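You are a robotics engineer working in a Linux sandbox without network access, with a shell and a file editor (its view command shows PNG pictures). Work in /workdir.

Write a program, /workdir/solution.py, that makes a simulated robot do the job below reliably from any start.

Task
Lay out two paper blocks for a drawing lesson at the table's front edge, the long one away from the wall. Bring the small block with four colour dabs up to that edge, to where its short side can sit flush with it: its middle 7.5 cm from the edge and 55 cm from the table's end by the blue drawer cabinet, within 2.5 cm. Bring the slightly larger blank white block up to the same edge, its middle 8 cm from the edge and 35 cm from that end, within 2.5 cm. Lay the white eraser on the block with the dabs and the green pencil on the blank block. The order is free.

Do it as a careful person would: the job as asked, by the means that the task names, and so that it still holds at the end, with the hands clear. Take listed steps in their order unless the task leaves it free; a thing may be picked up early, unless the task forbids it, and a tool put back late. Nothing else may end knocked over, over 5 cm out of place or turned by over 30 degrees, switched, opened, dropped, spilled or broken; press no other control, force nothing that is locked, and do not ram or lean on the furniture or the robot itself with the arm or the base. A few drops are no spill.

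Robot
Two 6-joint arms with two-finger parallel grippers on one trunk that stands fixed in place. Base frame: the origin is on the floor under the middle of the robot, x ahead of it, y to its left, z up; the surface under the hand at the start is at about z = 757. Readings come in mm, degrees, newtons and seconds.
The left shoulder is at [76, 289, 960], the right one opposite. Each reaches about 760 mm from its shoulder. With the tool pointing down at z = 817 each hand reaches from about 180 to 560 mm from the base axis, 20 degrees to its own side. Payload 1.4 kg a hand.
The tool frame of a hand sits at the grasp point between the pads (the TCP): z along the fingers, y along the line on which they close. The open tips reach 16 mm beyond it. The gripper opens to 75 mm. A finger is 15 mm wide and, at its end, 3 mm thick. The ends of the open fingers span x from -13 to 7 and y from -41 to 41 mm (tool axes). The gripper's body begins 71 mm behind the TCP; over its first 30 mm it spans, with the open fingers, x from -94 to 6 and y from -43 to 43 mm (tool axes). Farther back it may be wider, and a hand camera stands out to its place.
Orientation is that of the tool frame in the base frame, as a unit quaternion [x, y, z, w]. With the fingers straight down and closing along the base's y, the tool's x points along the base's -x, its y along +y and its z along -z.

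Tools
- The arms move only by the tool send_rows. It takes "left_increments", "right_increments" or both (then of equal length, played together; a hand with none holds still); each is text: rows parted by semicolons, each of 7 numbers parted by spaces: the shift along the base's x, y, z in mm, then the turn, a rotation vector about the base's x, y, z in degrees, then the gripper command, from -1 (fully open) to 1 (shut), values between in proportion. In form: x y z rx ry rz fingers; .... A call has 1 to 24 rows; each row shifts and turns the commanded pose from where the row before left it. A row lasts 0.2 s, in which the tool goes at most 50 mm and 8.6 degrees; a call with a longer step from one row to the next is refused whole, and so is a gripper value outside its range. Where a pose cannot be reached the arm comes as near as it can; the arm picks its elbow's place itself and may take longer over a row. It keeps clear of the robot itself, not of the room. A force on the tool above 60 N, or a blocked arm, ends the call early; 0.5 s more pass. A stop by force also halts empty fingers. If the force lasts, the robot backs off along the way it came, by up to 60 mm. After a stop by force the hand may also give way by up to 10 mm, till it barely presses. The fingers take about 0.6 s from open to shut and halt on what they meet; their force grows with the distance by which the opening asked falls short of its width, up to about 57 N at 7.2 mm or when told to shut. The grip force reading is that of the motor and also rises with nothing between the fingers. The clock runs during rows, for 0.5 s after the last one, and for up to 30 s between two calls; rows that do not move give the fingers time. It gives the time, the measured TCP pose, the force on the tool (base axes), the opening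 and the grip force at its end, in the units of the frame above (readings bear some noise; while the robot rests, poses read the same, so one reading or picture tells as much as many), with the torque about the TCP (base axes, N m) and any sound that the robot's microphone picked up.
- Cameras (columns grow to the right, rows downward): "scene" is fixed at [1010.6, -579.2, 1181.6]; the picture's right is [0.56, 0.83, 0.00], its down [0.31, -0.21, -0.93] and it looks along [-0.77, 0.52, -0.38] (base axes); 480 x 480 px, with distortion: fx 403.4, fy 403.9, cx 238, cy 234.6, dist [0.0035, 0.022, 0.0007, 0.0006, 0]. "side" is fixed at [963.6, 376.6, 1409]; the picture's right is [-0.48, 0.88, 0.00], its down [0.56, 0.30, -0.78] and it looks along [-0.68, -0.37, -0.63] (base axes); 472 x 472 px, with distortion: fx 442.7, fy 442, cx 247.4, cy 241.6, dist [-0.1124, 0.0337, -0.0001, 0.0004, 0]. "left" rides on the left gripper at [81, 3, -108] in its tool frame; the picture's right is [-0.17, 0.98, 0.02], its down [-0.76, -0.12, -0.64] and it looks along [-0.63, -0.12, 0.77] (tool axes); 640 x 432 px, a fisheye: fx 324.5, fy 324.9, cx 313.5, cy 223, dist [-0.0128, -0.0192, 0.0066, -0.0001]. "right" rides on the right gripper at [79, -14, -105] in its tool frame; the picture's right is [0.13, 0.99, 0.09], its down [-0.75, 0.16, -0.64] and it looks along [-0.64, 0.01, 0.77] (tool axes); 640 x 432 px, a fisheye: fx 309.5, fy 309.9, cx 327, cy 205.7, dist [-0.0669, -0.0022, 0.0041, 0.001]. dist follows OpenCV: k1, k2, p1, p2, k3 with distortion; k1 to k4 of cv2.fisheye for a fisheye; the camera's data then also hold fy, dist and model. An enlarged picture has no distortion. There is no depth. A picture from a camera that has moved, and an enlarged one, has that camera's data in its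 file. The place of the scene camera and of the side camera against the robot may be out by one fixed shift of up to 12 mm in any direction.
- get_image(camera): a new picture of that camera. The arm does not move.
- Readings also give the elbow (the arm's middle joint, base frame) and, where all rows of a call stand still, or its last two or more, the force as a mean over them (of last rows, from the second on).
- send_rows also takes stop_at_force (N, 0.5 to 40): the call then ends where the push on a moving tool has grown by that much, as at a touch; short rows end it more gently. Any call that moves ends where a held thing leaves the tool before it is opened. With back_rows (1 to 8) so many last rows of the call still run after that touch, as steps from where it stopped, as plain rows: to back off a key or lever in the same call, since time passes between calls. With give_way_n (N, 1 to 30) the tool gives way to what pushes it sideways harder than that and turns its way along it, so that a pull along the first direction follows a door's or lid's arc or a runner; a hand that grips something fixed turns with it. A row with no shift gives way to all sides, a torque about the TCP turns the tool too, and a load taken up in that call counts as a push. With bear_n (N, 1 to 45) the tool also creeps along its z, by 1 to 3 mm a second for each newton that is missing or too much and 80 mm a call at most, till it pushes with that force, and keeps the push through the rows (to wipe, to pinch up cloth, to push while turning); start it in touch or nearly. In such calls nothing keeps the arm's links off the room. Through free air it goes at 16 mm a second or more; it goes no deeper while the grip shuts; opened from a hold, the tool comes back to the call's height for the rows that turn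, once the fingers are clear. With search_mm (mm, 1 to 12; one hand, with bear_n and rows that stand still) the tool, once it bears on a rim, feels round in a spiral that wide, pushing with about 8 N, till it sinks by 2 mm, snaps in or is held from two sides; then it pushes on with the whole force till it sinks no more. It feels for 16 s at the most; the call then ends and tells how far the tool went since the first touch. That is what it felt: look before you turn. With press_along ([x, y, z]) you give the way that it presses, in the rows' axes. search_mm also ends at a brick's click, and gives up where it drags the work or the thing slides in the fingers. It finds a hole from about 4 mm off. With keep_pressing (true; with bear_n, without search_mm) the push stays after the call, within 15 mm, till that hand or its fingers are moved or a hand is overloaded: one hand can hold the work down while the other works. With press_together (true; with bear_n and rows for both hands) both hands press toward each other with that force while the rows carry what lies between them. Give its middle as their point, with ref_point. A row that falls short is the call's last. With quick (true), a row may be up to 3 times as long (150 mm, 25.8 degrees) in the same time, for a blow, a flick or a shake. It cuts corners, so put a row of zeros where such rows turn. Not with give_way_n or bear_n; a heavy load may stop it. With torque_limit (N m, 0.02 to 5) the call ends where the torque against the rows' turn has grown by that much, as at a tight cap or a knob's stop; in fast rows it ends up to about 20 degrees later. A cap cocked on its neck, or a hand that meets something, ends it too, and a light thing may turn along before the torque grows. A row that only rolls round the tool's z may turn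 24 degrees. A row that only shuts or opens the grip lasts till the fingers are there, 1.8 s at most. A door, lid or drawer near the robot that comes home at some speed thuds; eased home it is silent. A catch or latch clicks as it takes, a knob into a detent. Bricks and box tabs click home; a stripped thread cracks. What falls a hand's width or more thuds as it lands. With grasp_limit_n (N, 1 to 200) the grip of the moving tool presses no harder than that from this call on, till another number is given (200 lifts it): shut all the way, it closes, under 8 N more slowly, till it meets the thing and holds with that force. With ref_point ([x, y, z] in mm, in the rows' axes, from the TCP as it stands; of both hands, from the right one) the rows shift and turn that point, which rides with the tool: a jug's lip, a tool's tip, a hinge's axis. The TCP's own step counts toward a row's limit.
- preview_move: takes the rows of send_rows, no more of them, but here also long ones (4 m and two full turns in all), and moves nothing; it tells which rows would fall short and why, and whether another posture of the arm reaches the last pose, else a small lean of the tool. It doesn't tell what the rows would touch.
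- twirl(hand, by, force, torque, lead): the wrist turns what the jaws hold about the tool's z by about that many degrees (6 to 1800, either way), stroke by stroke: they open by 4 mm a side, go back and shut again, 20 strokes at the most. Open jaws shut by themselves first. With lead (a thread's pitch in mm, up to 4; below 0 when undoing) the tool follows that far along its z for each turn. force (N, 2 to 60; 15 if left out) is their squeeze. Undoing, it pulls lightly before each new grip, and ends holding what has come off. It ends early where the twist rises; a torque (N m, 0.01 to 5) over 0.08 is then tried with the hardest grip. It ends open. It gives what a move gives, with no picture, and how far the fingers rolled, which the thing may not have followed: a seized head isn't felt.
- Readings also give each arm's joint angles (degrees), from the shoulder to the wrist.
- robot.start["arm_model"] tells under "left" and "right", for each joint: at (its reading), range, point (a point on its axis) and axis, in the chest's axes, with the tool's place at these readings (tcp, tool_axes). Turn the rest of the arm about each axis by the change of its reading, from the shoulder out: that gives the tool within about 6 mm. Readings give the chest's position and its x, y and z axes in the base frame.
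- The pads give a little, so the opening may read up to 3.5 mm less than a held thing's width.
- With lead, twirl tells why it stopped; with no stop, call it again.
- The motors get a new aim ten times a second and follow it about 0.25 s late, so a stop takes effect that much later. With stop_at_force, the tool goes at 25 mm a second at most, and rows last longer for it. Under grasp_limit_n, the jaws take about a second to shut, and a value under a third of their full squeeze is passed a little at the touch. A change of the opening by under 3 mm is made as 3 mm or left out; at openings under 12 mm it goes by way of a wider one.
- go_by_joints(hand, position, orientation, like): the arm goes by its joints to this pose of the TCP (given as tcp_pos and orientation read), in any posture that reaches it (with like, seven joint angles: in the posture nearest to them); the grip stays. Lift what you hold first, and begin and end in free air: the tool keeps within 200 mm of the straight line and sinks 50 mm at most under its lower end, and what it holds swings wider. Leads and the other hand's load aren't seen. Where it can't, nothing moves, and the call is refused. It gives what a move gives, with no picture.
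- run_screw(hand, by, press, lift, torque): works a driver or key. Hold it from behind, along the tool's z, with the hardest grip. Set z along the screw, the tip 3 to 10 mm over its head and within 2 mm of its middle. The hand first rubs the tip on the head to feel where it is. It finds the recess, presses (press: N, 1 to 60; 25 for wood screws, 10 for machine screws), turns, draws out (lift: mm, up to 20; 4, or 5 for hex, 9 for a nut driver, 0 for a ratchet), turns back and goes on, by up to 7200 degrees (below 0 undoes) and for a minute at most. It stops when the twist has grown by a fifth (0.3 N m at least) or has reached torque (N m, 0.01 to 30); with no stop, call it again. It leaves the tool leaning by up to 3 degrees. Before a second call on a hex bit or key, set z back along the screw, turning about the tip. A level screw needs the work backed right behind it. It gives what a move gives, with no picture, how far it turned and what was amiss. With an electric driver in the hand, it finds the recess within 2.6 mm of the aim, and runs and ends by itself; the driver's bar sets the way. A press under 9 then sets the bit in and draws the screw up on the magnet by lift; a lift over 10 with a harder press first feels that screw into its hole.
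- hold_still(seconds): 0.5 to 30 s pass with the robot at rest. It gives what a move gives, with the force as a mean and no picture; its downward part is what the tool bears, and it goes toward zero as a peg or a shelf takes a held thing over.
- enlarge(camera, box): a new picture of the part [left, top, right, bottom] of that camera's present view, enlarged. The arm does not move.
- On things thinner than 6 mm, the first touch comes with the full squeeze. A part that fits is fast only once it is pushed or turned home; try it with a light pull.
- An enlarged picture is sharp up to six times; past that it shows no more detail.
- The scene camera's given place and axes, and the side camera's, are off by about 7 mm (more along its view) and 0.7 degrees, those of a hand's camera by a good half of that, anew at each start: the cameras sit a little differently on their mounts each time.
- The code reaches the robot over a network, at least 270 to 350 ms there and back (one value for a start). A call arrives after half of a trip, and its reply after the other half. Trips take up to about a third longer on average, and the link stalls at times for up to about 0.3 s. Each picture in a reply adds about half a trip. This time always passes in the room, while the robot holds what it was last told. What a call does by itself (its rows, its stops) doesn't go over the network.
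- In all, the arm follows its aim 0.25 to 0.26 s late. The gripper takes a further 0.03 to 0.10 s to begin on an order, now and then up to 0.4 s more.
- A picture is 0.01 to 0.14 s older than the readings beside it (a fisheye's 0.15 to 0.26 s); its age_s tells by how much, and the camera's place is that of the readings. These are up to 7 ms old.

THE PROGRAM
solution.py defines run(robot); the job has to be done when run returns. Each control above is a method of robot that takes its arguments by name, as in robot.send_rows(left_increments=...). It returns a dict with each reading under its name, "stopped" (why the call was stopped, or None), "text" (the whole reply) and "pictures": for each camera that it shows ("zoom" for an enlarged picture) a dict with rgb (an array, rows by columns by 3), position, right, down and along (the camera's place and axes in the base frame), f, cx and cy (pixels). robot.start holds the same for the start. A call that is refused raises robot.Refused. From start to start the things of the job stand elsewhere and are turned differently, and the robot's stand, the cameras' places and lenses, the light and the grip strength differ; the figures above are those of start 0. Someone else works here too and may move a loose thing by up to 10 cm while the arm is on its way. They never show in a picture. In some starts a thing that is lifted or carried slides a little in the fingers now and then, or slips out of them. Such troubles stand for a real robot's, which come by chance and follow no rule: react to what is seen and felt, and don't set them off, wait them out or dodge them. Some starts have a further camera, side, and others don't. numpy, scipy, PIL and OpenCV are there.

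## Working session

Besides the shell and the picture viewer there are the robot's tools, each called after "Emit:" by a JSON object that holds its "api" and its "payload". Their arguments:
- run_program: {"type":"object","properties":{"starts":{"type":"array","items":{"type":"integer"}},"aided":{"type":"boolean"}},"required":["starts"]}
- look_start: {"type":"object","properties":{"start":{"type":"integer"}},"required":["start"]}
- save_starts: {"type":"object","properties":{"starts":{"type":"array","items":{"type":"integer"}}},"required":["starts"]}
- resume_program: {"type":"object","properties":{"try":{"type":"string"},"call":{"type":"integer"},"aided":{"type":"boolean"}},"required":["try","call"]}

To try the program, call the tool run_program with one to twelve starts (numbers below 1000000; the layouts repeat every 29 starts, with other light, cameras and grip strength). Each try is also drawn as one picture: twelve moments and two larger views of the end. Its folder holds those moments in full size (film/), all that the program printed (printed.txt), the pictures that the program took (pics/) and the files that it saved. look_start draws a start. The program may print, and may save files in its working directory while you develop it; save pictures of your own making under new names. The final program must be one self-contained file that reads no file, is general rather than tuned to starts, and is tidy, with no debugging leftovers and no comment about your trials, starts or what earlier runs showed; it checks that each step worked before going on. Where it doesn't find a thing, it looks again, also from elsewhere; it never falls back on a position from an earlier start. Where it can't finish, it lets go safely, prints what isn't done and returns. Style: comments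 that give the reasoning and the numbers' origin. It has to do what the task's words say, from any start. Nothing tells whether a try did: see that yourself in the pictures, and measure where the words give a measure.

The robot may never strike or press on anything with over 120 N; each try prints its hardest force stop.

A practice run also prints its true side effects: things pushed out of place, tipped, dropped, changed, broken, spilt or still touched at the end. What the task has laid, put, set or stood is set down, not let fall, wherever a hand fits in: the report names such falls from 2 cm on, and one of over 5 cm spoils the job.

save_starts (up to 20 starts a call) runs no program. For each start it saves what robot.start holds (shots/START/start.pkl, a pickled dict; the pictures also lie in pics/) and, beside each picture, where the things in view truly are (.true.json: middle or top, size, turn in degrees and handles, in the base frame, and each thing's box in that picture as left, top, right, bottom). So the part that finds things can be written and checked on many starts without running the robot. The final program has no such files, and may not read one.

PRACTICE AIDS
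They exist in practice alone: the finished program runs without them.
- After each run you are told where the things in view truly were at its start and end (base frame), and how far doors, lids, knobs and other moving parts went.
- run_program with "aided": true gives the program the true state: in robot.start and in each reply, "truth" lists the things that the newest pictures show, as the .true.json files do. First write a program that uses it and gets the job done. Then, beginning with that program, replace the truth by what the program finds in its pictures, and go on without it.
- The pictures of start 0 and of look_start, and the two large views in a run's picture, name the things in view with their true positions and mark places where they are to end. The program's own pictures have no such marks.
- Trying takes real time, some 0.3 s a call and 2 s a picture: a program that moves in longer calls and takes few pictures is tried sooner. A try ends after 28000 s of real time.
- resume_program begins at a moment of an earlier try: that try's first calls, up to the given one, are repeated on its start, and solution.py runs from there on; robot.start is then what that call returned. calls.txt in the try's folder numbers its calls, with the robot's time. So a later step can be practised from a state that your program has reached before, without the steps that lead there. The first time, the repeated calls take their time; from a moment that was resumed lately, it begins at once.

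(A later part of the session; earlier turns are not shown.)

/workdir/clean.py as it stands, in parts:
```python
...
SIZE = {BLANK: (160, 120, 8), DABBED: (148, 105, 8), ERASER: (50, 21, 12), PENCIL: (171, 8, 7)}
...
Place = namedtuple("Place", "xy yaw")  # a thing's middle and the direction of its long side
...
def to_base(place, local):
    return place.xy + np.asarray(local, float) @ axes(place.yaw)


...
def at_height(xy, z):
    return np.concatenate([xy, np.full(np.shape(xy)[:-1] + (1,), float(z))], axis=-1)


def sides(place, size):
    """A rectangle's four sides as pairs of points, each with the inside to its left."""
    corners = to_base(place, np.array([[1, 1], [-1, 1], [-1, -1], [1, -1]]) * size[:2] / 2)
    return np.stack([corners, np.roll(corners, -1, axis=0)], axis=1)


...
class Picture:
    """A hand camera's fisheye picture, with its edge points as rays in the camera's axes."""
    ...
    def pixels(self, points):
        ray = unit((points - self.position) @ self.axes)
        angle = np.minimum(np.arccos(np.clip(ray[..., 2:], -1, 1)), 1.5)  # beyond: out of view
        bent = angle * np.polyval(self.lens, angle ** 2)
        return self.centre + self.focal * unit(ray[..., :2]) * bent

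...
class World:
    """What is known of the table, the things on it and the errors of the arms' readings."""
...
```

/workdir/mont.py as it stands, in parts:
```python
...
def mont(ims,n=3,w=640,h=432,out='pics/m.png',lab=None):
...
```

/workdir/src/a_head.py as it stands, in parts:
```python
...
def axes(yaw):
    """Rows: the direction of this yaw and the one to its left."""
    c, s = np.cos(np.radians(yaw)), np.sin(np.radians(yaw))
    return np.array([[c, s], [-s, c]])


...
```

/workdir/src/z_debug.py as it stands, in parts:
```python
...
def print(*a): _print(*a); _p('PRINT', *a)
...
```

```bash
cd /workdir && cat > show.py <<'E'
"""show.py run [picture call numbers...]: overlay montage"""
import sys,pickle,types,numpy as np,cv2,mont
import clean as S
def load(run): return pickle.load(open(f'runs/{run}/rec.pkl','rb'))
def picture(L,i):
    n,k,r=L[i]; h=k['camera']
    st=[x[2] for x in L[:i] if x[0]=='start' or h+'_increments' in x[1]][-1]
    P=S.Picture(r['pictures'][h],h,st)
    if 'cam' in k: P.position,P.axes=k['cam']
    return P
def overlay(L,i):
    n,k,r=L[i]; P=picture(L,i); im=r['pictures'][k['camera']]['rgb'][...,::-1].copy()
    def seg(a,z,col):
        u=P.pixels(S.at_height(np.linspace(a[0],a[1],40),z)); cv2.polylines(im,[np.int32(u*8)],False,col,1,cv2.LINE_AA,3)
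    for e in S.to_base(S.Place(*k['table']),S.World.EDGES): seg(e,k['z'],(255,0,0))
    for nm,(ok,p) in k.get('seen',{}).items():
        if p:
            for e in S.sides(S.Place(*p),S.SIZE[nm]): seg(e,k['z']+S.SIZE[nm][2],(0,200,0) if ok else (0,0,255))
    return im
if __name__=='__main__':
    I=[];Lb=[]
    for a in sys.argv[1:]:
        run,_,sel=a.partition(':'); L=load(run)
        ids=[i for i,x in enumerate(L) if x[0]=='get_image']
        if '-' in sel: lo,hi=map(int,sel.split('-')); ids=[i for i in ids if lo<=i<=hi]
        elif sel: ids=list(map(int,sel.split(',')))
        I+=[overlay(L,i) for i in ids]; Lb+=[f'{run[4:]} {i}' for i in ids]
    n=len(I); w,c=(640,2) if n<=4 else (480,3) if n<=9 else (400,4) if n<=16 else (360,5)
    mont.mont(I[:30],min(c,n),w,w*27//40,lab=Lb)
E
export OMP_NUM_THREADS=1 OPENBLAS_NUM_THREADS=1; grep -v -E "^     [lr] t" runs/006_start0/out.txt | cut -c1-160 | head -150; python3 show.py 006_start5
```

```text
PARK [] call 1
   PIC 3 left edges [0, 1] table (255 448 2.4) 759.6 dq [ 0.   0.   0.   0.1  0.2 -0.2]
   PIC 5 left edges [0, 1] table (253 452 2.1) 759.3 dq [ 0.   0.   0.   0.6  0.6 -0.4]
      saw blank block (493 64 6.2) table (229 -406 4.2) 4
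   PIC 7 left edges [0, 1] table (255 469 0.0) 757.1 dq [-0.  -0.1  0.1  1.5  2.1 -2. ]
      saw blank block (485 61 4.1) table (229 -406 4.3) 4
      saw dabbed block (419 -250 -19.0) table (164 -718 -18.8) 4
      saw eraser (319 -361 42.0) table (65 -829 42.2) 0
      saw pencil (463 324 -87.8) table (206 -143 -87.6) 0
PARK [] call 8
   PIC 10 right edges [0, 1] table (257 468 -0.3) 757.8 dq [-0.6  0.1 -0.1 -0.5 -0.8  4.6]
      saw blank block (483 57 3.7) table (229 -407 4.3) 4
      saw dabbed block (415 -254 -19.4) table (165 -720 -18.8) 4
      saw eraser (314 -365 42.0) table (65 -832 42.6) 0
   PIC 12 right edges [0, 1] table (258 467 -0.6) 757.3 dq [-0.3  0.2  0.1 -0.  -0.5  5.6]
      saw blank block (483 58 3.8) table (229 -408 4.3) 3
      saw dabbed block (417 -254 -19.3) table (165 -720 -18.8) 4
      saw eraser (316 -364 36.0) table (65 -831 36.5) 0
FIND [blank block] call 13
PARK [] call 13
   PIC 15 left edges [0] table (258 468 -0.5) 756.5 dq [ 0.4  0.3  0.   1.4  2.2 -2. ]
      saw blank block (484 57 3.7) table (229 -407 4.2) 4
      saw dabbed block (417 -254 -19.4) table (165 -719 -18.8) 4
SLIDE [blank block] call 16
   PIC 17 left edges [0] table (259 467 -0.6) 756.6 dq [ 0.3  0.4 -0.   1.3  2.2 -2.2]
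      saw blank block (484 57 3.7) table (229 -407 4.2) 4
TOUCH [[458.6  55.6 765. ] ] call 18
  TOUCHED [ 1.4 -1.2 -1.9] lean 0
   PIC 27 left edges [] table (259 466 -0.6) 757.0 dq [ 0.3  0.4 -0.   1.3  2.1 -2.2]
      saw blank block (484 57 3.7) table (229 -407 4.3) 4
  ROUTE [(216 -402 3.3) (204 -398 3.0) (192 -393 2.6) (179 -388 2.3) (167 -383 1.9) (154 -379 1.6) (142 -374 1.2) (130 -369 0.8) (117 -364 0.5) (105 -360 0.1) (
   PIC 43 left edges [0] table (259 467 -0.6) 757.2 dq [ 0.2  0.4 -0.2  1.4  2.2 -2.2]
      saw blank block (344 108 -2.5) table (89 -359 -1.9) 4
  ROUTE [(84 -354 -1.5) (80 -350 -0.6)]
   PIC 48 left edges [0] table (259 468 -0.6) 757.0 dq [ 0.2  0.4 -0.2  1.3  2.2 -2.3]
      saw blank block (336 115 -1.8) table (80 -352 -1.3) 4
RISE [] call 49
FIND [blank block] call 52
   PIC 53 left edges [0] table (259 468 -0.6) 756.8 dq [ 0.2  0.4 -0.2  1.3  2.2 -2.3]
      saw blank block (335 116 -1.8) table (80 -351 -1.2) 4
      saw pencil (462 323 -87.7) table (205 -143 -87.1) 0
FIND [dabbed block] call 54
PARK [] call 54
   PIC 56 right edges [0, 1] table (259 467 -0.6) 756.9 dq [-0.1  0.4  0.  -0.3 -0.5  5.8]
      saw blank block (335 115 -1.8) table (80 -352 -1.2) 3
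      saw dabbed block (416 -254 -19.4) table (165 -720 -18.8) 4
SLIDE [dabbed block] call 57
   PIC 58 right edges [1] table (259 467 -0.6) 757.0 dq [-0.3  0.3 -0.  -0.1 -0.5  5.7]
      saw dabbed block (416 -255 -19.4) table (165 -720 -18.7) 4
TOUCH [[ 392.4 -246.3  765.1] ] call 59
  TOUCHED [ 0.5  0.5 -3.3] lean 0
   PIC 69 right edges [1] table (259 467 -0.6) 757.1 dq [-0.3  0.3 -0.  -0.1 -0.5  5.7]
      saw dabbed block (416 -255 -19.4) table (165 -720 -18.7) 4
  ROUTE [(159 -708 -18.0) (152 -696 -16.7) (146 -684 -15.4) (139 -671 -14.0) (133 -659 -12.7) (126 -647 -11.4) (120 -635 -10.0) (114 -623 -8.7) (107 -611 -7.3) 
   PIC 87 right edges [0] table (259 467 -0.6) 757.3 dq [-0.4  0.2 -0.1  0.  -0.4  5.7]
      saw dabbed block (309 -87 -2.5) table (56 -555 -1.7) 4
  ROUTE [(62 -553 -1.9) (69 -552 -1.3) (75 -550 -0.8)]
   PIC 93 right edges [0, 1] table (261 469 -0.8) 757.1 dq [-0.1  0.3 -0.   0.  -0.2  6.1]
      saw dabbed block (306 -88 -3.1) table (53 -557 -2.3) 3
  ROUTE [(60 -554 -2.3) (68 -552 -1.6) (75 -550 -0.8)]
   PIC 99 right edges [0, 1] table (261 469 -0.8) 757.1 dq [-0.   0.3 -0.  -0.  -0.2  6.2]
      saw dabbed block (352 -76 -3.5) table (99 -544 -2.7) 4
RISE [] call 100
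FIND [dabbed block] call 104
   PIC 105 right edges [0, 1] table (261 470 -0.8) 757.2 dq [ 0.   0.3 -0.   0.  -0.2  6.2]
      saw blank block (335 115 -1.9) table (79 -353 -1.1) 3
      saw dabbed block (362 -75 -4.3) table (109 -542 -3.6) 4
SLIDE [dabbed block] call 106
   PIC 107 right edges [0, 1] table (260 469 -0.7) 756.6 dq [-0.   0.4  0.1 -0.3 -0.   6.3]
      saw dabbed block (354 -75 -4.1) table (100 -544 -3.2) 4
TOUCH [[328.7 -73.7 765.6] ] call 108
  TOUCHED [ 0.3  1.3 -1.6] lean 0
   PIC 117 right edges [0, 1] table (262 470 -0.9) 757.6 dq [-0.1  0.2 -0.1  0.  -0.1  6.4]
      saw dabbed block (353 -76 -3.8) table (99 -544 -2.9) 4
  ROUTE [(91 -546 -2.9) (83 -548 -1.9) (75 -550 -0.9)]
   PIC 124 right edges [] table (262 470 -0.9) 757.9 dq [-0.1  0.2 -0.2  0.2 -0.1  6.4]
      saw dabbed block (326 -75 -1.7) table (73 -544 -0.8) 4
  ROUTE [(74 -547 -1.3) (75 -550 -0.9)]
   PIC 129 right edges [] table (262 470 -0.9) 758.2 dq [-0.1  0.2 -0.2  0.2 -0.1  6.4]
      saw dabbed block (327 -88 -0.4) table (74 -556 0.6) 4
  ROUTE [(75 -553 -0.6) (75 -550 -0.9)]
   PIC 134 right edges [] table (262 470 -0.9) 758.2 dq [-0.1  0.2 -0.2  0.2 -0.1  6.4]
      saw dabbed block (326 -85 -0.2) table (73 -554 0.8) 4
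RISE [] call 135
FIND [dabbed block] call 139
   PIC 140 right edges [0, 1] table (262 470 -0.9) 758.3 dq [-0.1  0.2 -0.2  0.2 -0.1  6.4]
      saw blank block (335 115 -1.8) table (79 -354 -1.1) 4
      saw dabbed block (327 -85 0.0) table (73 -554 0.7) 4
FIND [eraser] call 141
   PIC 142 right edges [0] table (261 469 -0.7) 757.8 dq [ 0.   0.3 -0.2  0.1 -0.1  6.3]
      saw dabbed block (328 -85 0.2) table (74 -554 0.8) 4
      saw eraser (317 -363 36.0) table (66 -831 36.7) 0
LAY [eraser] call 143
   PIC 144 right edges [0] table (261 469 -0.7) 757.7 dq [ 0.   0.3 -0.2  0.1 -0.1  6.3]
      saw eraser (315 -370 36.0) table (64 -838 36.7) 0
TOUCH [[ 315.4 -369.7  757.7] ] call 145
  TOUCHED [ 3.3 -1.5 -2.3] lean 0
TOUCH [[330.  -85.2 765.7] ] call 166
  TOUCHED [ 2.1  1.8 -2. ] lean 1
RELEASE [] call 175
FIND [eraser] call 181
   PIC 182 right edges [0, 1] table (261 469 -0.7) 757.7 dq [ 0.   0.3 -0.2  0.1 -0.1  6.3]
      saw blank block (336 115 -1.8) table (79 -353 -1.1) 4
      saw dabbed block (328 -85 0.1) table (74 -553 0.7) 4
      saw eraser (330 -91 0.0) table (76 -560 0.6) 0
FIND [pencil] call 183
PARK [] call 183
   PIC 185 left edges [1] table (260 469 -0.6) 757.6 dq [ 0.1  0.3 -0.2  1.4  2.2 -2.4]
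      saw blank block (335 115 -1.6) table (79 -352 -1.1) 3
      saw pencil (462 321 -87.9) table (205 -145 -87.4) 0
LAY [pencil] call 186
   PIC 187 left edges [0, 1] table (259 468 -0.5) 757.6 dq [ 0.1  0.3 -0.2  1.4  2.1 -2.3]
      saw pencil (465 323 -88.3) table (207 -144 -87.8) 0
TOUCH [[464.9 322.6 757.6] ] call 188
  TOUCHED [ 2.3  0.5 -2.6] lean 0
   PIC 198 left edges [0, 1] table (259 468 -0.5) 757.5 dq [ 0.1  0.3 -0.1  1.4  2.1 -2.3]
      saw pencil (465 323 -88.5) table (207 -143 -87.9) 0
TOUCH [[335.3 114.8 765.5] ] call 210
  TOUCHED [ 1.8 -1.3 -1.8] lean nan
RELEASE [] call 219
FIND [pencil] call 224
   PIC 225 left edges [0] table (259 468 -0.5) 757.5 dq [ 0.1  0.3 -0.1  1.4  2.1 -2.3]
      saw blank block (336 114 -1.8) table (80 -353 -1.2) 4
      saw dabbed block (305 -82 0.3) table (51 -550 0.8) 3
      saw eraser (332 -88 0.0) table (78 -555 0.5) 0
      saw pencil (336 116 -34.6) table (80 -351 -34.1) 0
FIND [blank block] call 226
   PIC 227 left edges [0] table (259 468 -0.5) 757.6 dq [ 0.2  0.3 -0.1  1.4  2.1 -2.3]
      saw blank block (336 117 -1.8) table (80 -351 -1.3) 4
      saw dabbed block (328 -82 0.3) table (74 -549 0.8) 4
      saw eraser (333 -87 0.0) table (78 -555 0.5) 0
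      saw pencil (337 117 -34.7) table (80 -351 -34.2) 0
FIND [dabbed block] call 228
PARK [] call 228
   PIC 230 right edges [0, 1] table (259 468 -0.5) 757.6 dq [ 0.1  0.4 -0.2  0.  -0.   6.2]
      saw blank block (337 116 -1.8) table (80 -352 -1.3) 3
      saw dabbed block (329 -84 0.2) table (74 -551 0.7) 4
      saw eraser (333 -91 0.0) table (78 -558 0.5) 0
      saw pencil (336 116 -35.2) table (79 -352 -34.6) 0
FIND [eraser] call 231
   PIC 232 right edges [0, 1] table (260 468 -0.5) 757.5 dq [ 0.1  0.4 -0.2  0.  -0.   6.2]
      saw blank block (337 115 -1.8) table (80 -352 -1.3) 3
      saw dabbed block (329 -84 0.2) table (74 -552 0.7) 4
      saw eraser (332 -91 0.0) table (77 -559 0.5) 0
      saw pencil (335 116 -35.3) table (78 -351 -34.8) 0
FIND [pencil] call 233
PARK [] call 233
   PIC 235 left edges [0] table (260 469 -0.5) 757.4 dq [ 0.1  0.3 -0.2  1.4  2.1 -2.3]
      saw blank block (337 115 -1.8) table (80 -352 -1.3) 4
      saw dabbed block (329 -84 0.2) table (74 -552 0.7) 4
```

View /workdir/pics/m.png

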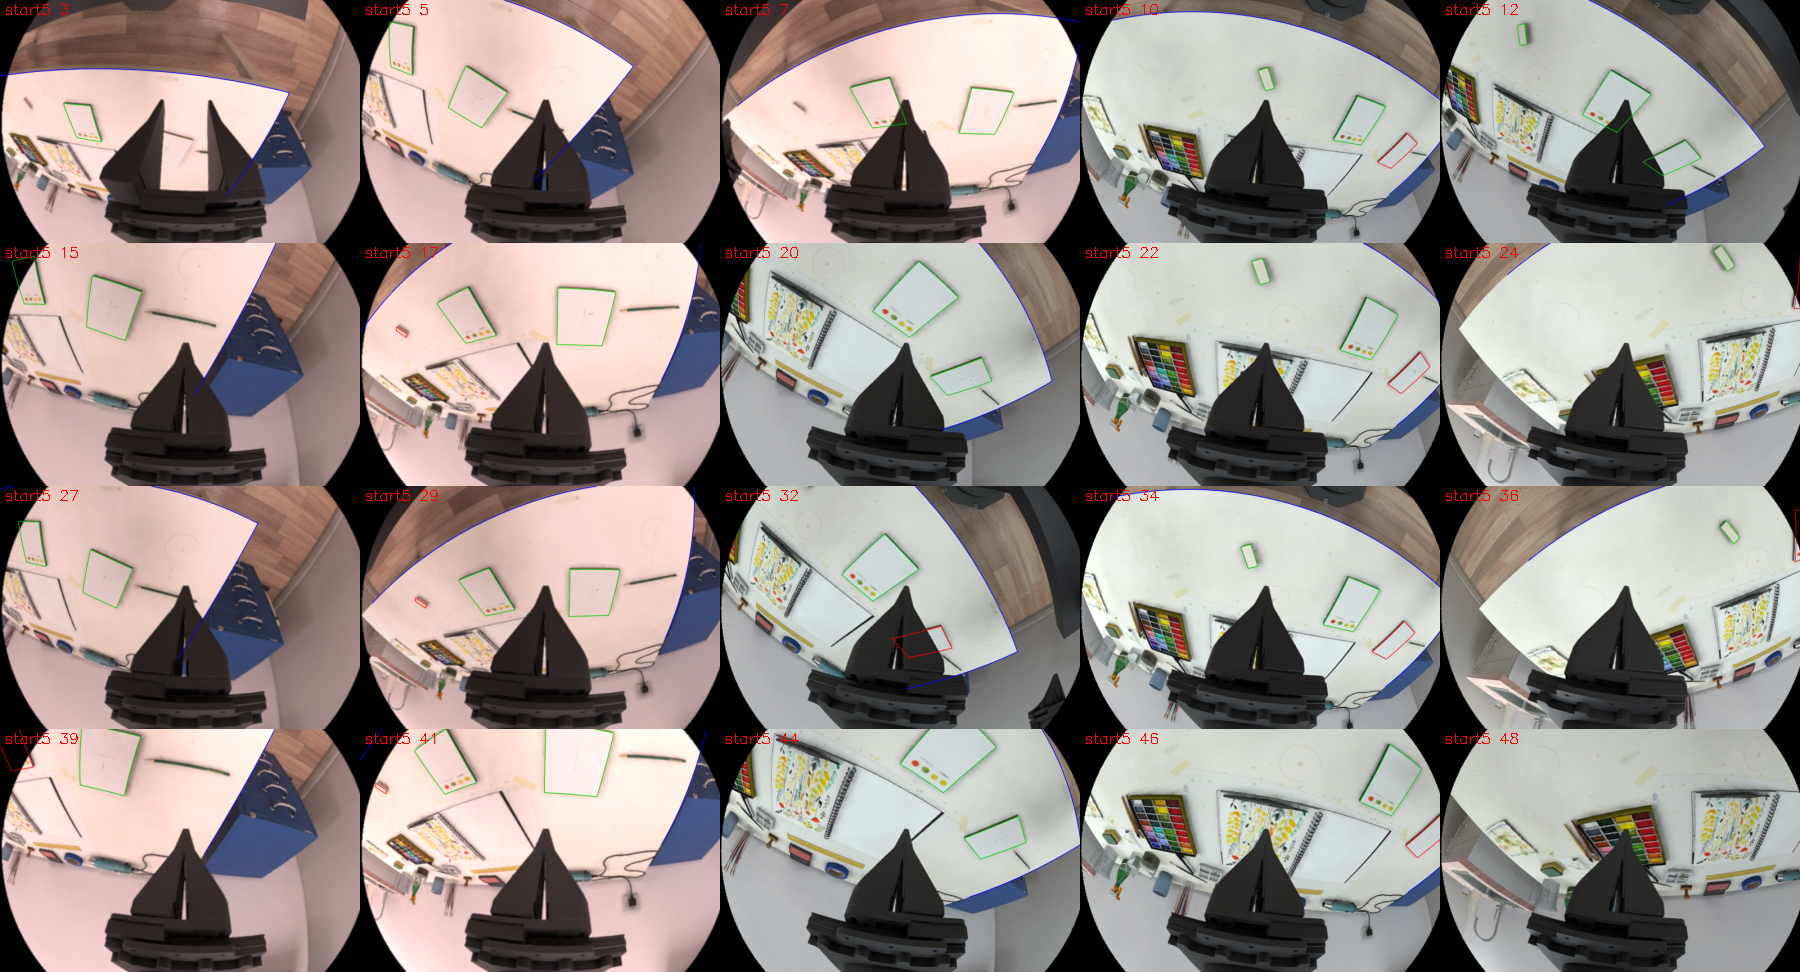

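```bash
cd /workdir && export OMP_NUM_THREADS=1 OPENBLAS_NUM_THREADS=1; cat > t7.py <<'E'
from show import *
I=[]
L=load('006_start5')
for i in (15,39):
    P=picture(L,i); rgb=L[i][2]['pictures']['left']['rgb']; print(np.median(rgb[P.free&(rgb.mean(2)>180)],0))
    r,g,b=np.moveaxis(P.colour,-1,0); m=(g > 1.1 * r + 0.015) & (g > 1.01 * b) & (g < 0.75)
    u,v=P.pixels(np.array([585,370,768.])).astype(int); sl=np.s_[max(0,v-25):v+25,u-90:u+90]
    im=rgb[...,::-1].copy(); a=im[sl].copy(); im[m]=(0,0,255); I.append(np.vstack([a,im[sl]]))
L=load('006_start0')
for i in (87,93,105,225):
    im=overlay(L,i); P=picture(L,i); px=P.pixels(P.position+P.edge_rays@P.axes.T).round().astype(int); im[px[:,1].clip(0,431),px[:,0].clip(0,639)]=(255,0,255); I.append(im)
mont.mont(I,2,800,540)
E
python3 t7.py
```

```text
[234. 202. 191.]
[252. 216. 207.]
```

View /workdir/pics/m.png

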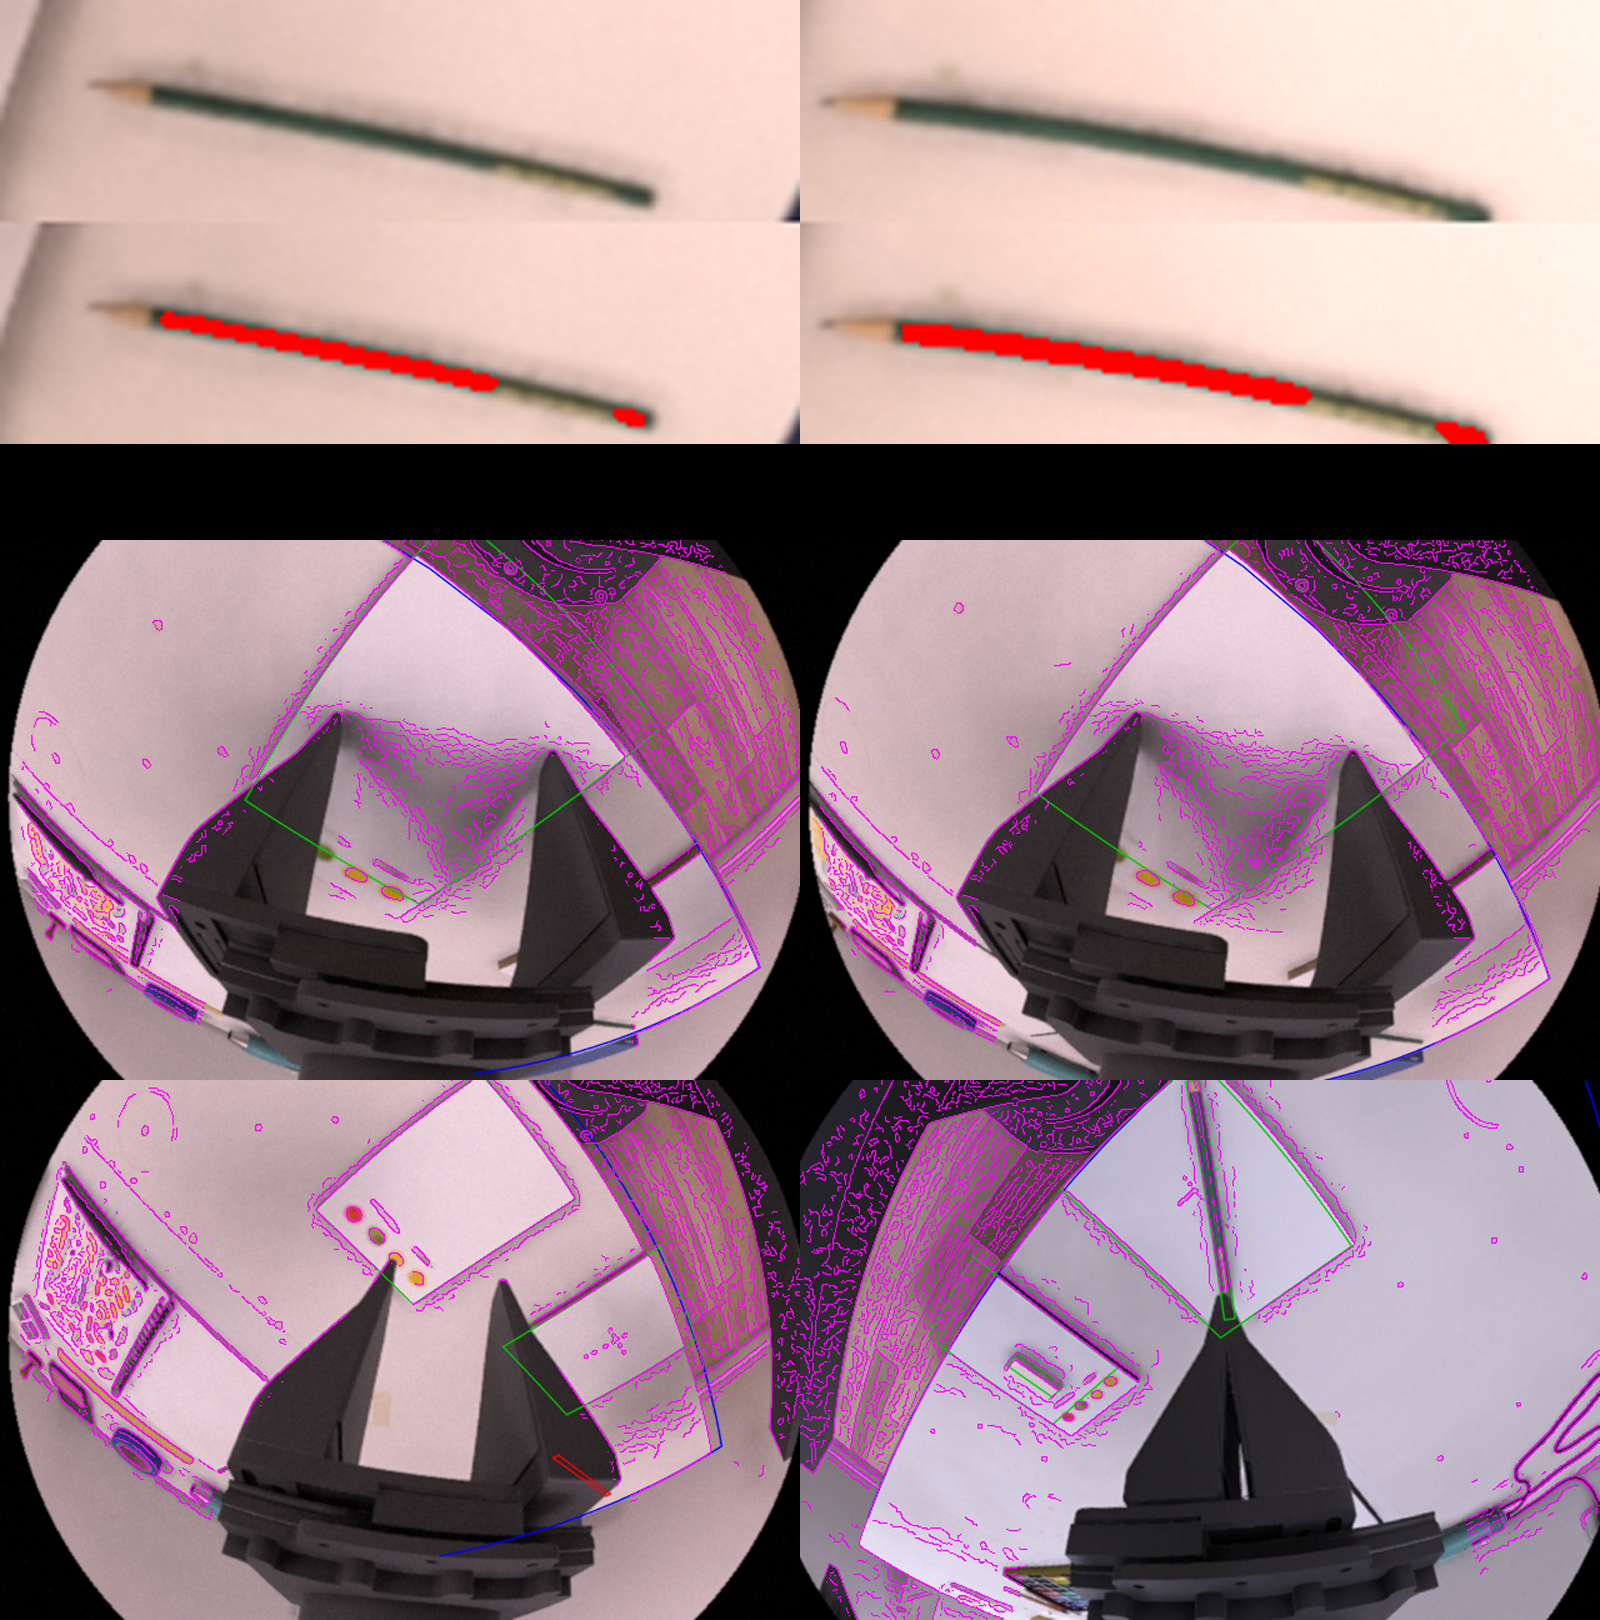

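```bash
cd /workdir && head -5 runs/006_start5/out.txt | cut -c1-260; grep -B8 "PIC 105" runs/006_start0/out.txt | cut -c1-260;  grep -c RESET runs/006_start*/out.txt; grep RESET runs/006_start*/out.txt | cut -c1-260; awk '/PIC 187/,/PIC 225/' runs/006_start0/out.txt | cut -c1-150; awk '/PIC 69/,/PIC 87/' runs/006_start0/out.txt | cut -c1-150
```

```text
PARK [] call 1
     r t 2.4 tip [ 251.9 -328.9  971.6] lag [2.2 1.1 1.6] [-0.2 -0.1  0.1] F [ 4.2 -0.7  1. ] gap 35.0 0.1  
     l t 4.7 tip [251.4 257.3 983.4] lag [ 1.4 -2.6 -1.6] [-0.3  0.  -0.1] F [ 0.8 -2.2  1.7] gap 39.8 0.1  
   PIC 3 left edges [0, 1] table (364 518 -6.3) 761.0 dq [-0.1 -0.1 -0.1 -1.4  0.8  0.6]
      saw dabbed block (476 -72 -6.5) table (183 -574 -0.0) 4
      saw dabbed block (352 -76 -3.5) table (99 -544 -2.7) 4
RISE [] call 100
     r t 130.8 tip [329.  -71.4 764. ] lag [-1.2  1.   6.9] [ 0.   0.3 -0. ] F [0.4 1.2 4.6] gap 74.9 0.1  
     r t 131.8 tip [328.5 -71.7 764.6] lag [-1.7  0.8 -0.5] [-0.1  0.3  0.1] F [-2.  -1.5  0.7] gap 74.9 0.0  
     r t 132.9 tip [328.5 -72.  764.9] lag [-1.7  0.4 -3.2] [-0.   0.4 -0. ] F [ 0.5  0.9 -0.5] gap 74.9 0.2  
     r t 134.3 tip [327.8 -73.1 812. ] lag [-2.4 -0.7 -6.1] [-0.4  0.8  0. ] F [ 0.4 -0.3 -1.8] gap 74.9 0.0  
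FIND [dabbed block] call 104
     r t 137.2 tip [350.1 -75.9 893. ] lag [-1.6 -0.1 -4.1] [-0.4  0.7 -0.1] F [-4.  -2.4 -1.2] gap 35.8 0.0  
   PIC 105 right edges [0, 1] table (261 470 -0.8) 757.2 dq [ 0.   0.3 -0.   0.  -0.2  6.2]
runs/006_start0/out.txt:0
runs/006_start5/out.txt:0
   PIC 187 left edges [0, 1] table (259 468 -0.5) 757.6 dq [ 0.1  0.3 -0.2  1.4  2.1 -2.3]
      saw pencil (465 323 -88.3) table (207 -144 -87.8) 0
TOUCH [[464.9 322.6 757.6] ] call 188
     l t 251.9 tip [468.  321.2 783.2] lag [ 2.9 -1.3  5.7] [-0.1 -0.7 -0.1] F [0.2 0.3 1.5] gap 32.0 0.1  
     l t 252.9 tip [466.6 321.7 779.8] lag [ 3.3 -1.6  6.3] [-0.1 -0.8 -0.2] F [1.3 0.2 1.6] gap 32.0 0.1  
     l t 253.9 tip [466.  321.8 775.6] lag [ 3.6 -2.   6.1] [-0.1 -1.1 -0.3] F [-0.6 -0.2  2.1] gap 32.0 0.1  
     l t 255.0 tip [461.9 322.7 769.5] lag [ 0.5 -1.5  3.8] [-0.3 -0.1 -0.1] F [-0.1  0.   0.4] gap 32.0 0.1  
     l t 256.0 tip [466.1 323.1 767.2] lag [ 2.8 -1.1  5.6] [-0.1 -0.3 -0. ] F [-1.5  0.1  0.4] gap 32.0 0.0  
     l t 257.0 tip [467.1 323.3 764. ] lag [ 3.7 -0.9  6.4] [-0.1 -0.6 -0. ] F [-0.1 -0.4  1.4] gap 32.0 0.2  
     l t 258.0 tip [467.1 323.6 760.4] lag [ 3.8 -0.6  6.8] [-0.1 -0.5 -0. ] F [ 0.5 -1.   1.1] gap 32.0 0.1  
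     l t 259.0 tip [466.8 322.7 756.1] lag [ 3.5 -1.5  6.6] [-0.1 -0.5 -0.2] F [-2.6 -0.3  1.6] gap 32.0 0.0  
     l t 260.0 tip [467.1 323.1 755.3] lag [ 3.8 -1.1  9.8] [-0.1 -0.6 -0.2] F [-1.1  0.1  3.2] gap 32.0 0.0  
     l t 261.0 tip [467.2 323.1 755. ] lag [ 3.9 -1.1 13.4] [-0.1 -0.6 -0.2] F [-2.1 -0.2  5.2] gap 32.0 0.0  
  TOUCHED [ 2.3  0.5 -2.6] lean 0
   PIC 198 left edges [0, 1] table (259 468 -0.5) 757.5 dq [ 0.1  0.3 -0.1  1.4  2.1 -2.3]
      saw pencil (465 323 -88.5) table (207 -143 -87.9) 0
     l t 265.5 tip [467.3 323.5 755. ] lag [ 4.1 -0.6 13.5] [-0.3 -0.8 -0.2] F [-1.3 -0.6  6.5] gap 6.1 46.7  
     l t 266.6 tip [467.7 321.7 755.7] lag [ 0.4 -1.8  6.7] [ 0.  -0.  -0.2] F [-2.   0.6  0.2] gap 6.1 46.7  
     l t 267.6 tip [465.9 322.  756.5] lag [-1.3 -1.5 -0.5] [-0.1  0.4 -0.2] F [-0.6 -0.6  0. ] gap 6.1 46.6  
     l t 268.6 tip [464.8 322.5 757. ] lag [-2.3 -1.  -3.1] [-0.1  0.7 -0.2] F [-1.1 -0.1 -1.6] gap 6.1 46.7  
     l t 270.0 tip [467.7 322.8 775.9] lag [-1.9 -1.7 -6.1] [-0.2  1.  -0.3] F [-0.6  0.1 -1.6] gap 6.1 46.8  
     l t 271.8 tip [449.5 292.9 781.7] lag [ 2.   1.6 -3.8] [-0.   0.6  0.4] F [ 5.2  0.3 -0.8] gap 6.1 46.8  
     l t 273.6 tip [421.2 253.8 780.2] lag [-0.7  0.3 -3.1] [-0.1  1.1  0.5] F [ 3.9 -0.8 -1.2] gap 6.1 46.9  
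     l t 275.4 tip [403.6 220.7 779.1] lag [ 0.5  1.  -3.4] [-0.1  0.8  0.5] F [-0.6  0.2 -1.3] gap 6.1 47.0  
     l t 277.2 tip [380.8 184.1 780. ] lag [ 0.7 -0.1 -2.8] [-0.1  0.9  0.7] F [ 2.8  0.3 -1.4] gap 6.1 47.4  
     l t 279.0 tip [357.8 150.6 779.4] lag [-0.3  0.4 -2.9] [0.  0.8 0.4] F [-1.4  1.2 -0.4] gap 6.1 47.1  
     l t 280.8 tip [336.7 116.3 780.2] lag [-0.5  1.7 -2. ] [0.2 0.8 0.5] F [-1.5  1.3 -1. ] gap 6.1 46.6  
TOUCH [[335.3 114.8 765.5] ] call 210
     l t 282.1 tip [336.4 115.5 782.3] lag [ 1.3  0.6 -3.3] [0.3 0.3 0.2] F [ 2.9 -0.9 -1.4] gap 6.1 46.6  
     l t 283.1 tip [336.7 115.3 781. ] lag [ 2.3  0.7 -0.6] [0.3 0.3 0.2] F [ 2.5 -0.8 -0.8] gap 6.1 46.6  
     l t 284.1 tip [335.4 114.1 779. ] lag [ 1.8 -0.1  1.4] [0.2 0.3 0.2] F [0.2 0.2 0.2] gap 6.1 46.7  
     l t 285.1 tip [336.5 113.7 777. ] lag [ 2.9 -0.9  3.5] [-0.1 -0.1  0.1] F [1.4 0.4 1.7] gap 6.1 46.6  
     l t 286.1 tip [335.9 114.3 774.7] lag [ 2.9 -1.   5.2] [-0.3 -0.5  0. ] F [ 2.  -1.1  1.1] gap 6.1 46.6  
     l t 287.2 tip [336.3 114.1 770.2] lag [ 3.3 -1.2  4.7] [-0.3 -0.4  0.2] F [-0.5  0.1  1.6] gap 6.1 47.1  
     l t 288.2 tip [336.9 113.8 766.4] lag [ 3.9 -1.5  4.9] [-0.3 -0.5  0.2] F [0.4 0.5 1.4] gap 6.1 46.9  
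     l t 289.2 tip [337.  113.7 764.5] lag [ 4.  -1.6  7. ] [-0.3 -0.5  0.2] F [-0.3 -0.1  3.1] gap 6.1 46.0  
     l t 290.2 tip [337.1 113.6 763.8] lag [ 4.1 -1.7 10.3] [-0.3 -0.5  0.2] F [-0.7  0.6  5.3] gap 6.1 47.0  
  TOUCHED [ 1.8 -1.3 -1.8] lean nan
RELEASE [] call 219
     l t 291.3 tip [338.8 113.6 764.5] lag [1.7 0.  6.7] [-0.   0.   0.1] F [-1.7  0.4  1.3] gap 6.1 46.8  
     l t 292.3 tip [336.7 114.7 765.3] lag [-0.3  1.1 -0.5] [0.2 0.4 0.1] F [-2.3  1.4 -0.6] gap 6.1 46.5  
     l t 293.3 tip [335.3 115.7 766. ] lag [-1.6  2.  -2.9] [0.5 0.8 0.1] F [-0.2 -0.3 -1.1] gap 6.1 46.9  
     l t 295.5 tip [336.1 114.8 766.8] lag [-0.8  1.1 -2. ] [0.4 0.7 0.1] F [-1.5  1.3 -0.4] gap 22.1 0.1  
     l t 297.3 tip [335.1 115.7 814.1] lag [-1.8  2.  -4.8] [0.7 1.1 0.1] F [-0.1 -1.  -1. ] gap 22.1 0.1  
FIND [pencil] call 224
     l t 299.6 tip [334.7 116.9 893.9] lag [-0.2  1.9 -3.8] [ 0.4  0.9 -0.1] F [ 2.  -0.5 -1.2] gap 0.0 2.6  
   PIC 225 left edges [0] table (259 468 -0.5) 757.5 dq [ 0.1  0.3 -0.1  1.4  2.1 -2.3]
   PIC 69 right edges [1] table (259 467 -0.6) 757.1 dq [-0.3  0.3 -0.  -0.1 -0.5  5.7]
      saw dabbed block (416 -255 -19.4) table (165 -720 -18.7) 4
     r t 96.2 tip [ 392.9 -246.   762.2] lag [ 4.2 -0.2 16.5] [ 0.1 -0.7 -0.4] F [-1.5 -1.1  8.2] gap 74.9 0.0  
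  ROUTE [(159 -708 -18.0) (152 -696 -16.7) (146 -684 -15.4) (139 -671 -14.0) (133 -659 -12.7) (126 -647 -11.4) (120 -635 -10.0) (114 -623 -8.7) (107 -
     r t 97.5 tip [ 393.5 -243.9  762.8] lag [11.1 -9.6 17.2] [-0.7 -1.5 -1. ] F [ 4.  -3.4 10.4] gap 74.6 0.0  
     r t 99.0 tip [ 386.5 -223.2  763. ] lag [ 17.4 -10.   17.4] [-1.4 -3.   0.1] F [ 3.1 -2.9 10.3] gap 74.6 0.2  
     r t 100.2 tip [ 377.6 -208.5  762.6] lag [21.3 -7.7 16.8] [-1.2 -3.7 -0. ] F [ 5.1 -3.3  9.3] gap 74.6 0.2  
     r t 101.4 tip [ 369.5 -197.6  762.3] lag [23.7 -6.1 16.5] [-0.6 -4.1 -0.6] F [ 5.7 -3.2 11.4] gap 74.6 0.1  
     r t 102.6 tip [ 360.7 -185.1  762.5] lag [23.9 -3.7 16.7] [-0.1 -4.3 -0.3] F [ 5.3 -3.4 10.8] gap 74.6 0.0  
     r t 103.8 tip [ 355.  -177.   762.9] lag [24.7 -4.7 17.1] [-0.2 -4.4 -0.4] F [ 4.1 -4.8 12.1] gap 74.6 0.0  
     r t 105.0 tip [ 345.  -162.4  762.8] lag [22.2 -2.7 17. ] [-0.1 -3.9  0. ] F [ 3.9 -2.7 10.8] gap 74.6 0.1  
     r t 106.2 tip [ 341.1 -156.3  763.4] lag [22.  -6.2 17.6] [-0.5 -3.7 -0.2] F [ 2.9 -5.8 13.1] gap 74.6 0.1  
     r t 107.4 tip [ 332.1 -140.9  763.3] lag [19.3 -6.  17.5] [-0.8 -3.4 -0.1] F [ 1.5 -5.6 11. ] gap 74.6 0.0  
     r t 108.6 tip [ 325.  -128.5  763.4] lag [15.8 -5.2 17.5] [-0.7 -3.1  0. ] F [ 1.5 -2.5  9.7] gap 74.6 0.0  
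     r t 109.8 tip [ 320.4 -120.1  763.2] lag [14.1 -7.5 17.4] [-0.8 -2.6 -0.2] F [-0.7 -4.8 10.4] gap 74.6 0.1  
     r t 111.1 tip [ 314.4 -107.5  763.7] lag [12.8 -8.8 17.9] [-1.2 -2.  -0.2] F [ 4.4 -2.3 10.9] gap 74.6 0.0  
     r t 112.3 tip [308.  -95.9 763.9] lag [ 11.4 -10.2  18.1] [-1.6 -1.6 -0. ] F [ 1.4 -5.7 11.2] gap 74.6 0.1  
     r t 113.5 tip [302.1 -84.3 764. ] lag [ 10.3 -11.6  18.2] [-1.7 -1.4 -0.2] F [-0.9 -6.  10.6] gap 74.6 0.1  
     r t 114.5 tip [302.1 -84.1 764. ] lag [  9.2 -12.9  18.2] [-1.9 -1.2 -0.3] F [ 0.  -6.1 11.1] gap 74.6 0.1  
     r t 115.5 tip [302.1 -83.9 764. ] lag [  8.1 -13.9  18.2] [-2.2 -0.8 -0.4] F [ 0.4 -6.3 10.2] gap 74.6 0.1  
   PIC 87 right edges [0] table (259 467 -0.6) 757.3 dq [-0.4  0.2 -0.1  0.  -0.4  5.7]
```

```bash
cd /workdir && export OMP_NUM_THREADS=1 OPENBLAS_NUM_THREADS=1; cat > t8.py <<'E'
from show import *
I=[]
for run in ('004_start0','005_start24','005_start8','004_start16'):
    L=pickle.load(open(f'runs/{run}/log.pkl','rb'))
    for tag in ('press sketch','press postcard','at sketching'):
        r=[x for x in L[1:] if x['tag'].startswith(tag)][0]; h=r['hand']; P=S.Picture(r['pictures'][h],h,r['state']); im=r['pictures'][h]['rgb'][...,::-1].copy()
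        cv2.drawContours(im,cv2.findContours(P.free.astype(np.uint8),cv2.RETR_LIST,1)[0],-1,(0,255,0),2); I.append(im)
mont.mont(I,3,480,324)
E
python3 t8.py
```

```text
(no output)
```

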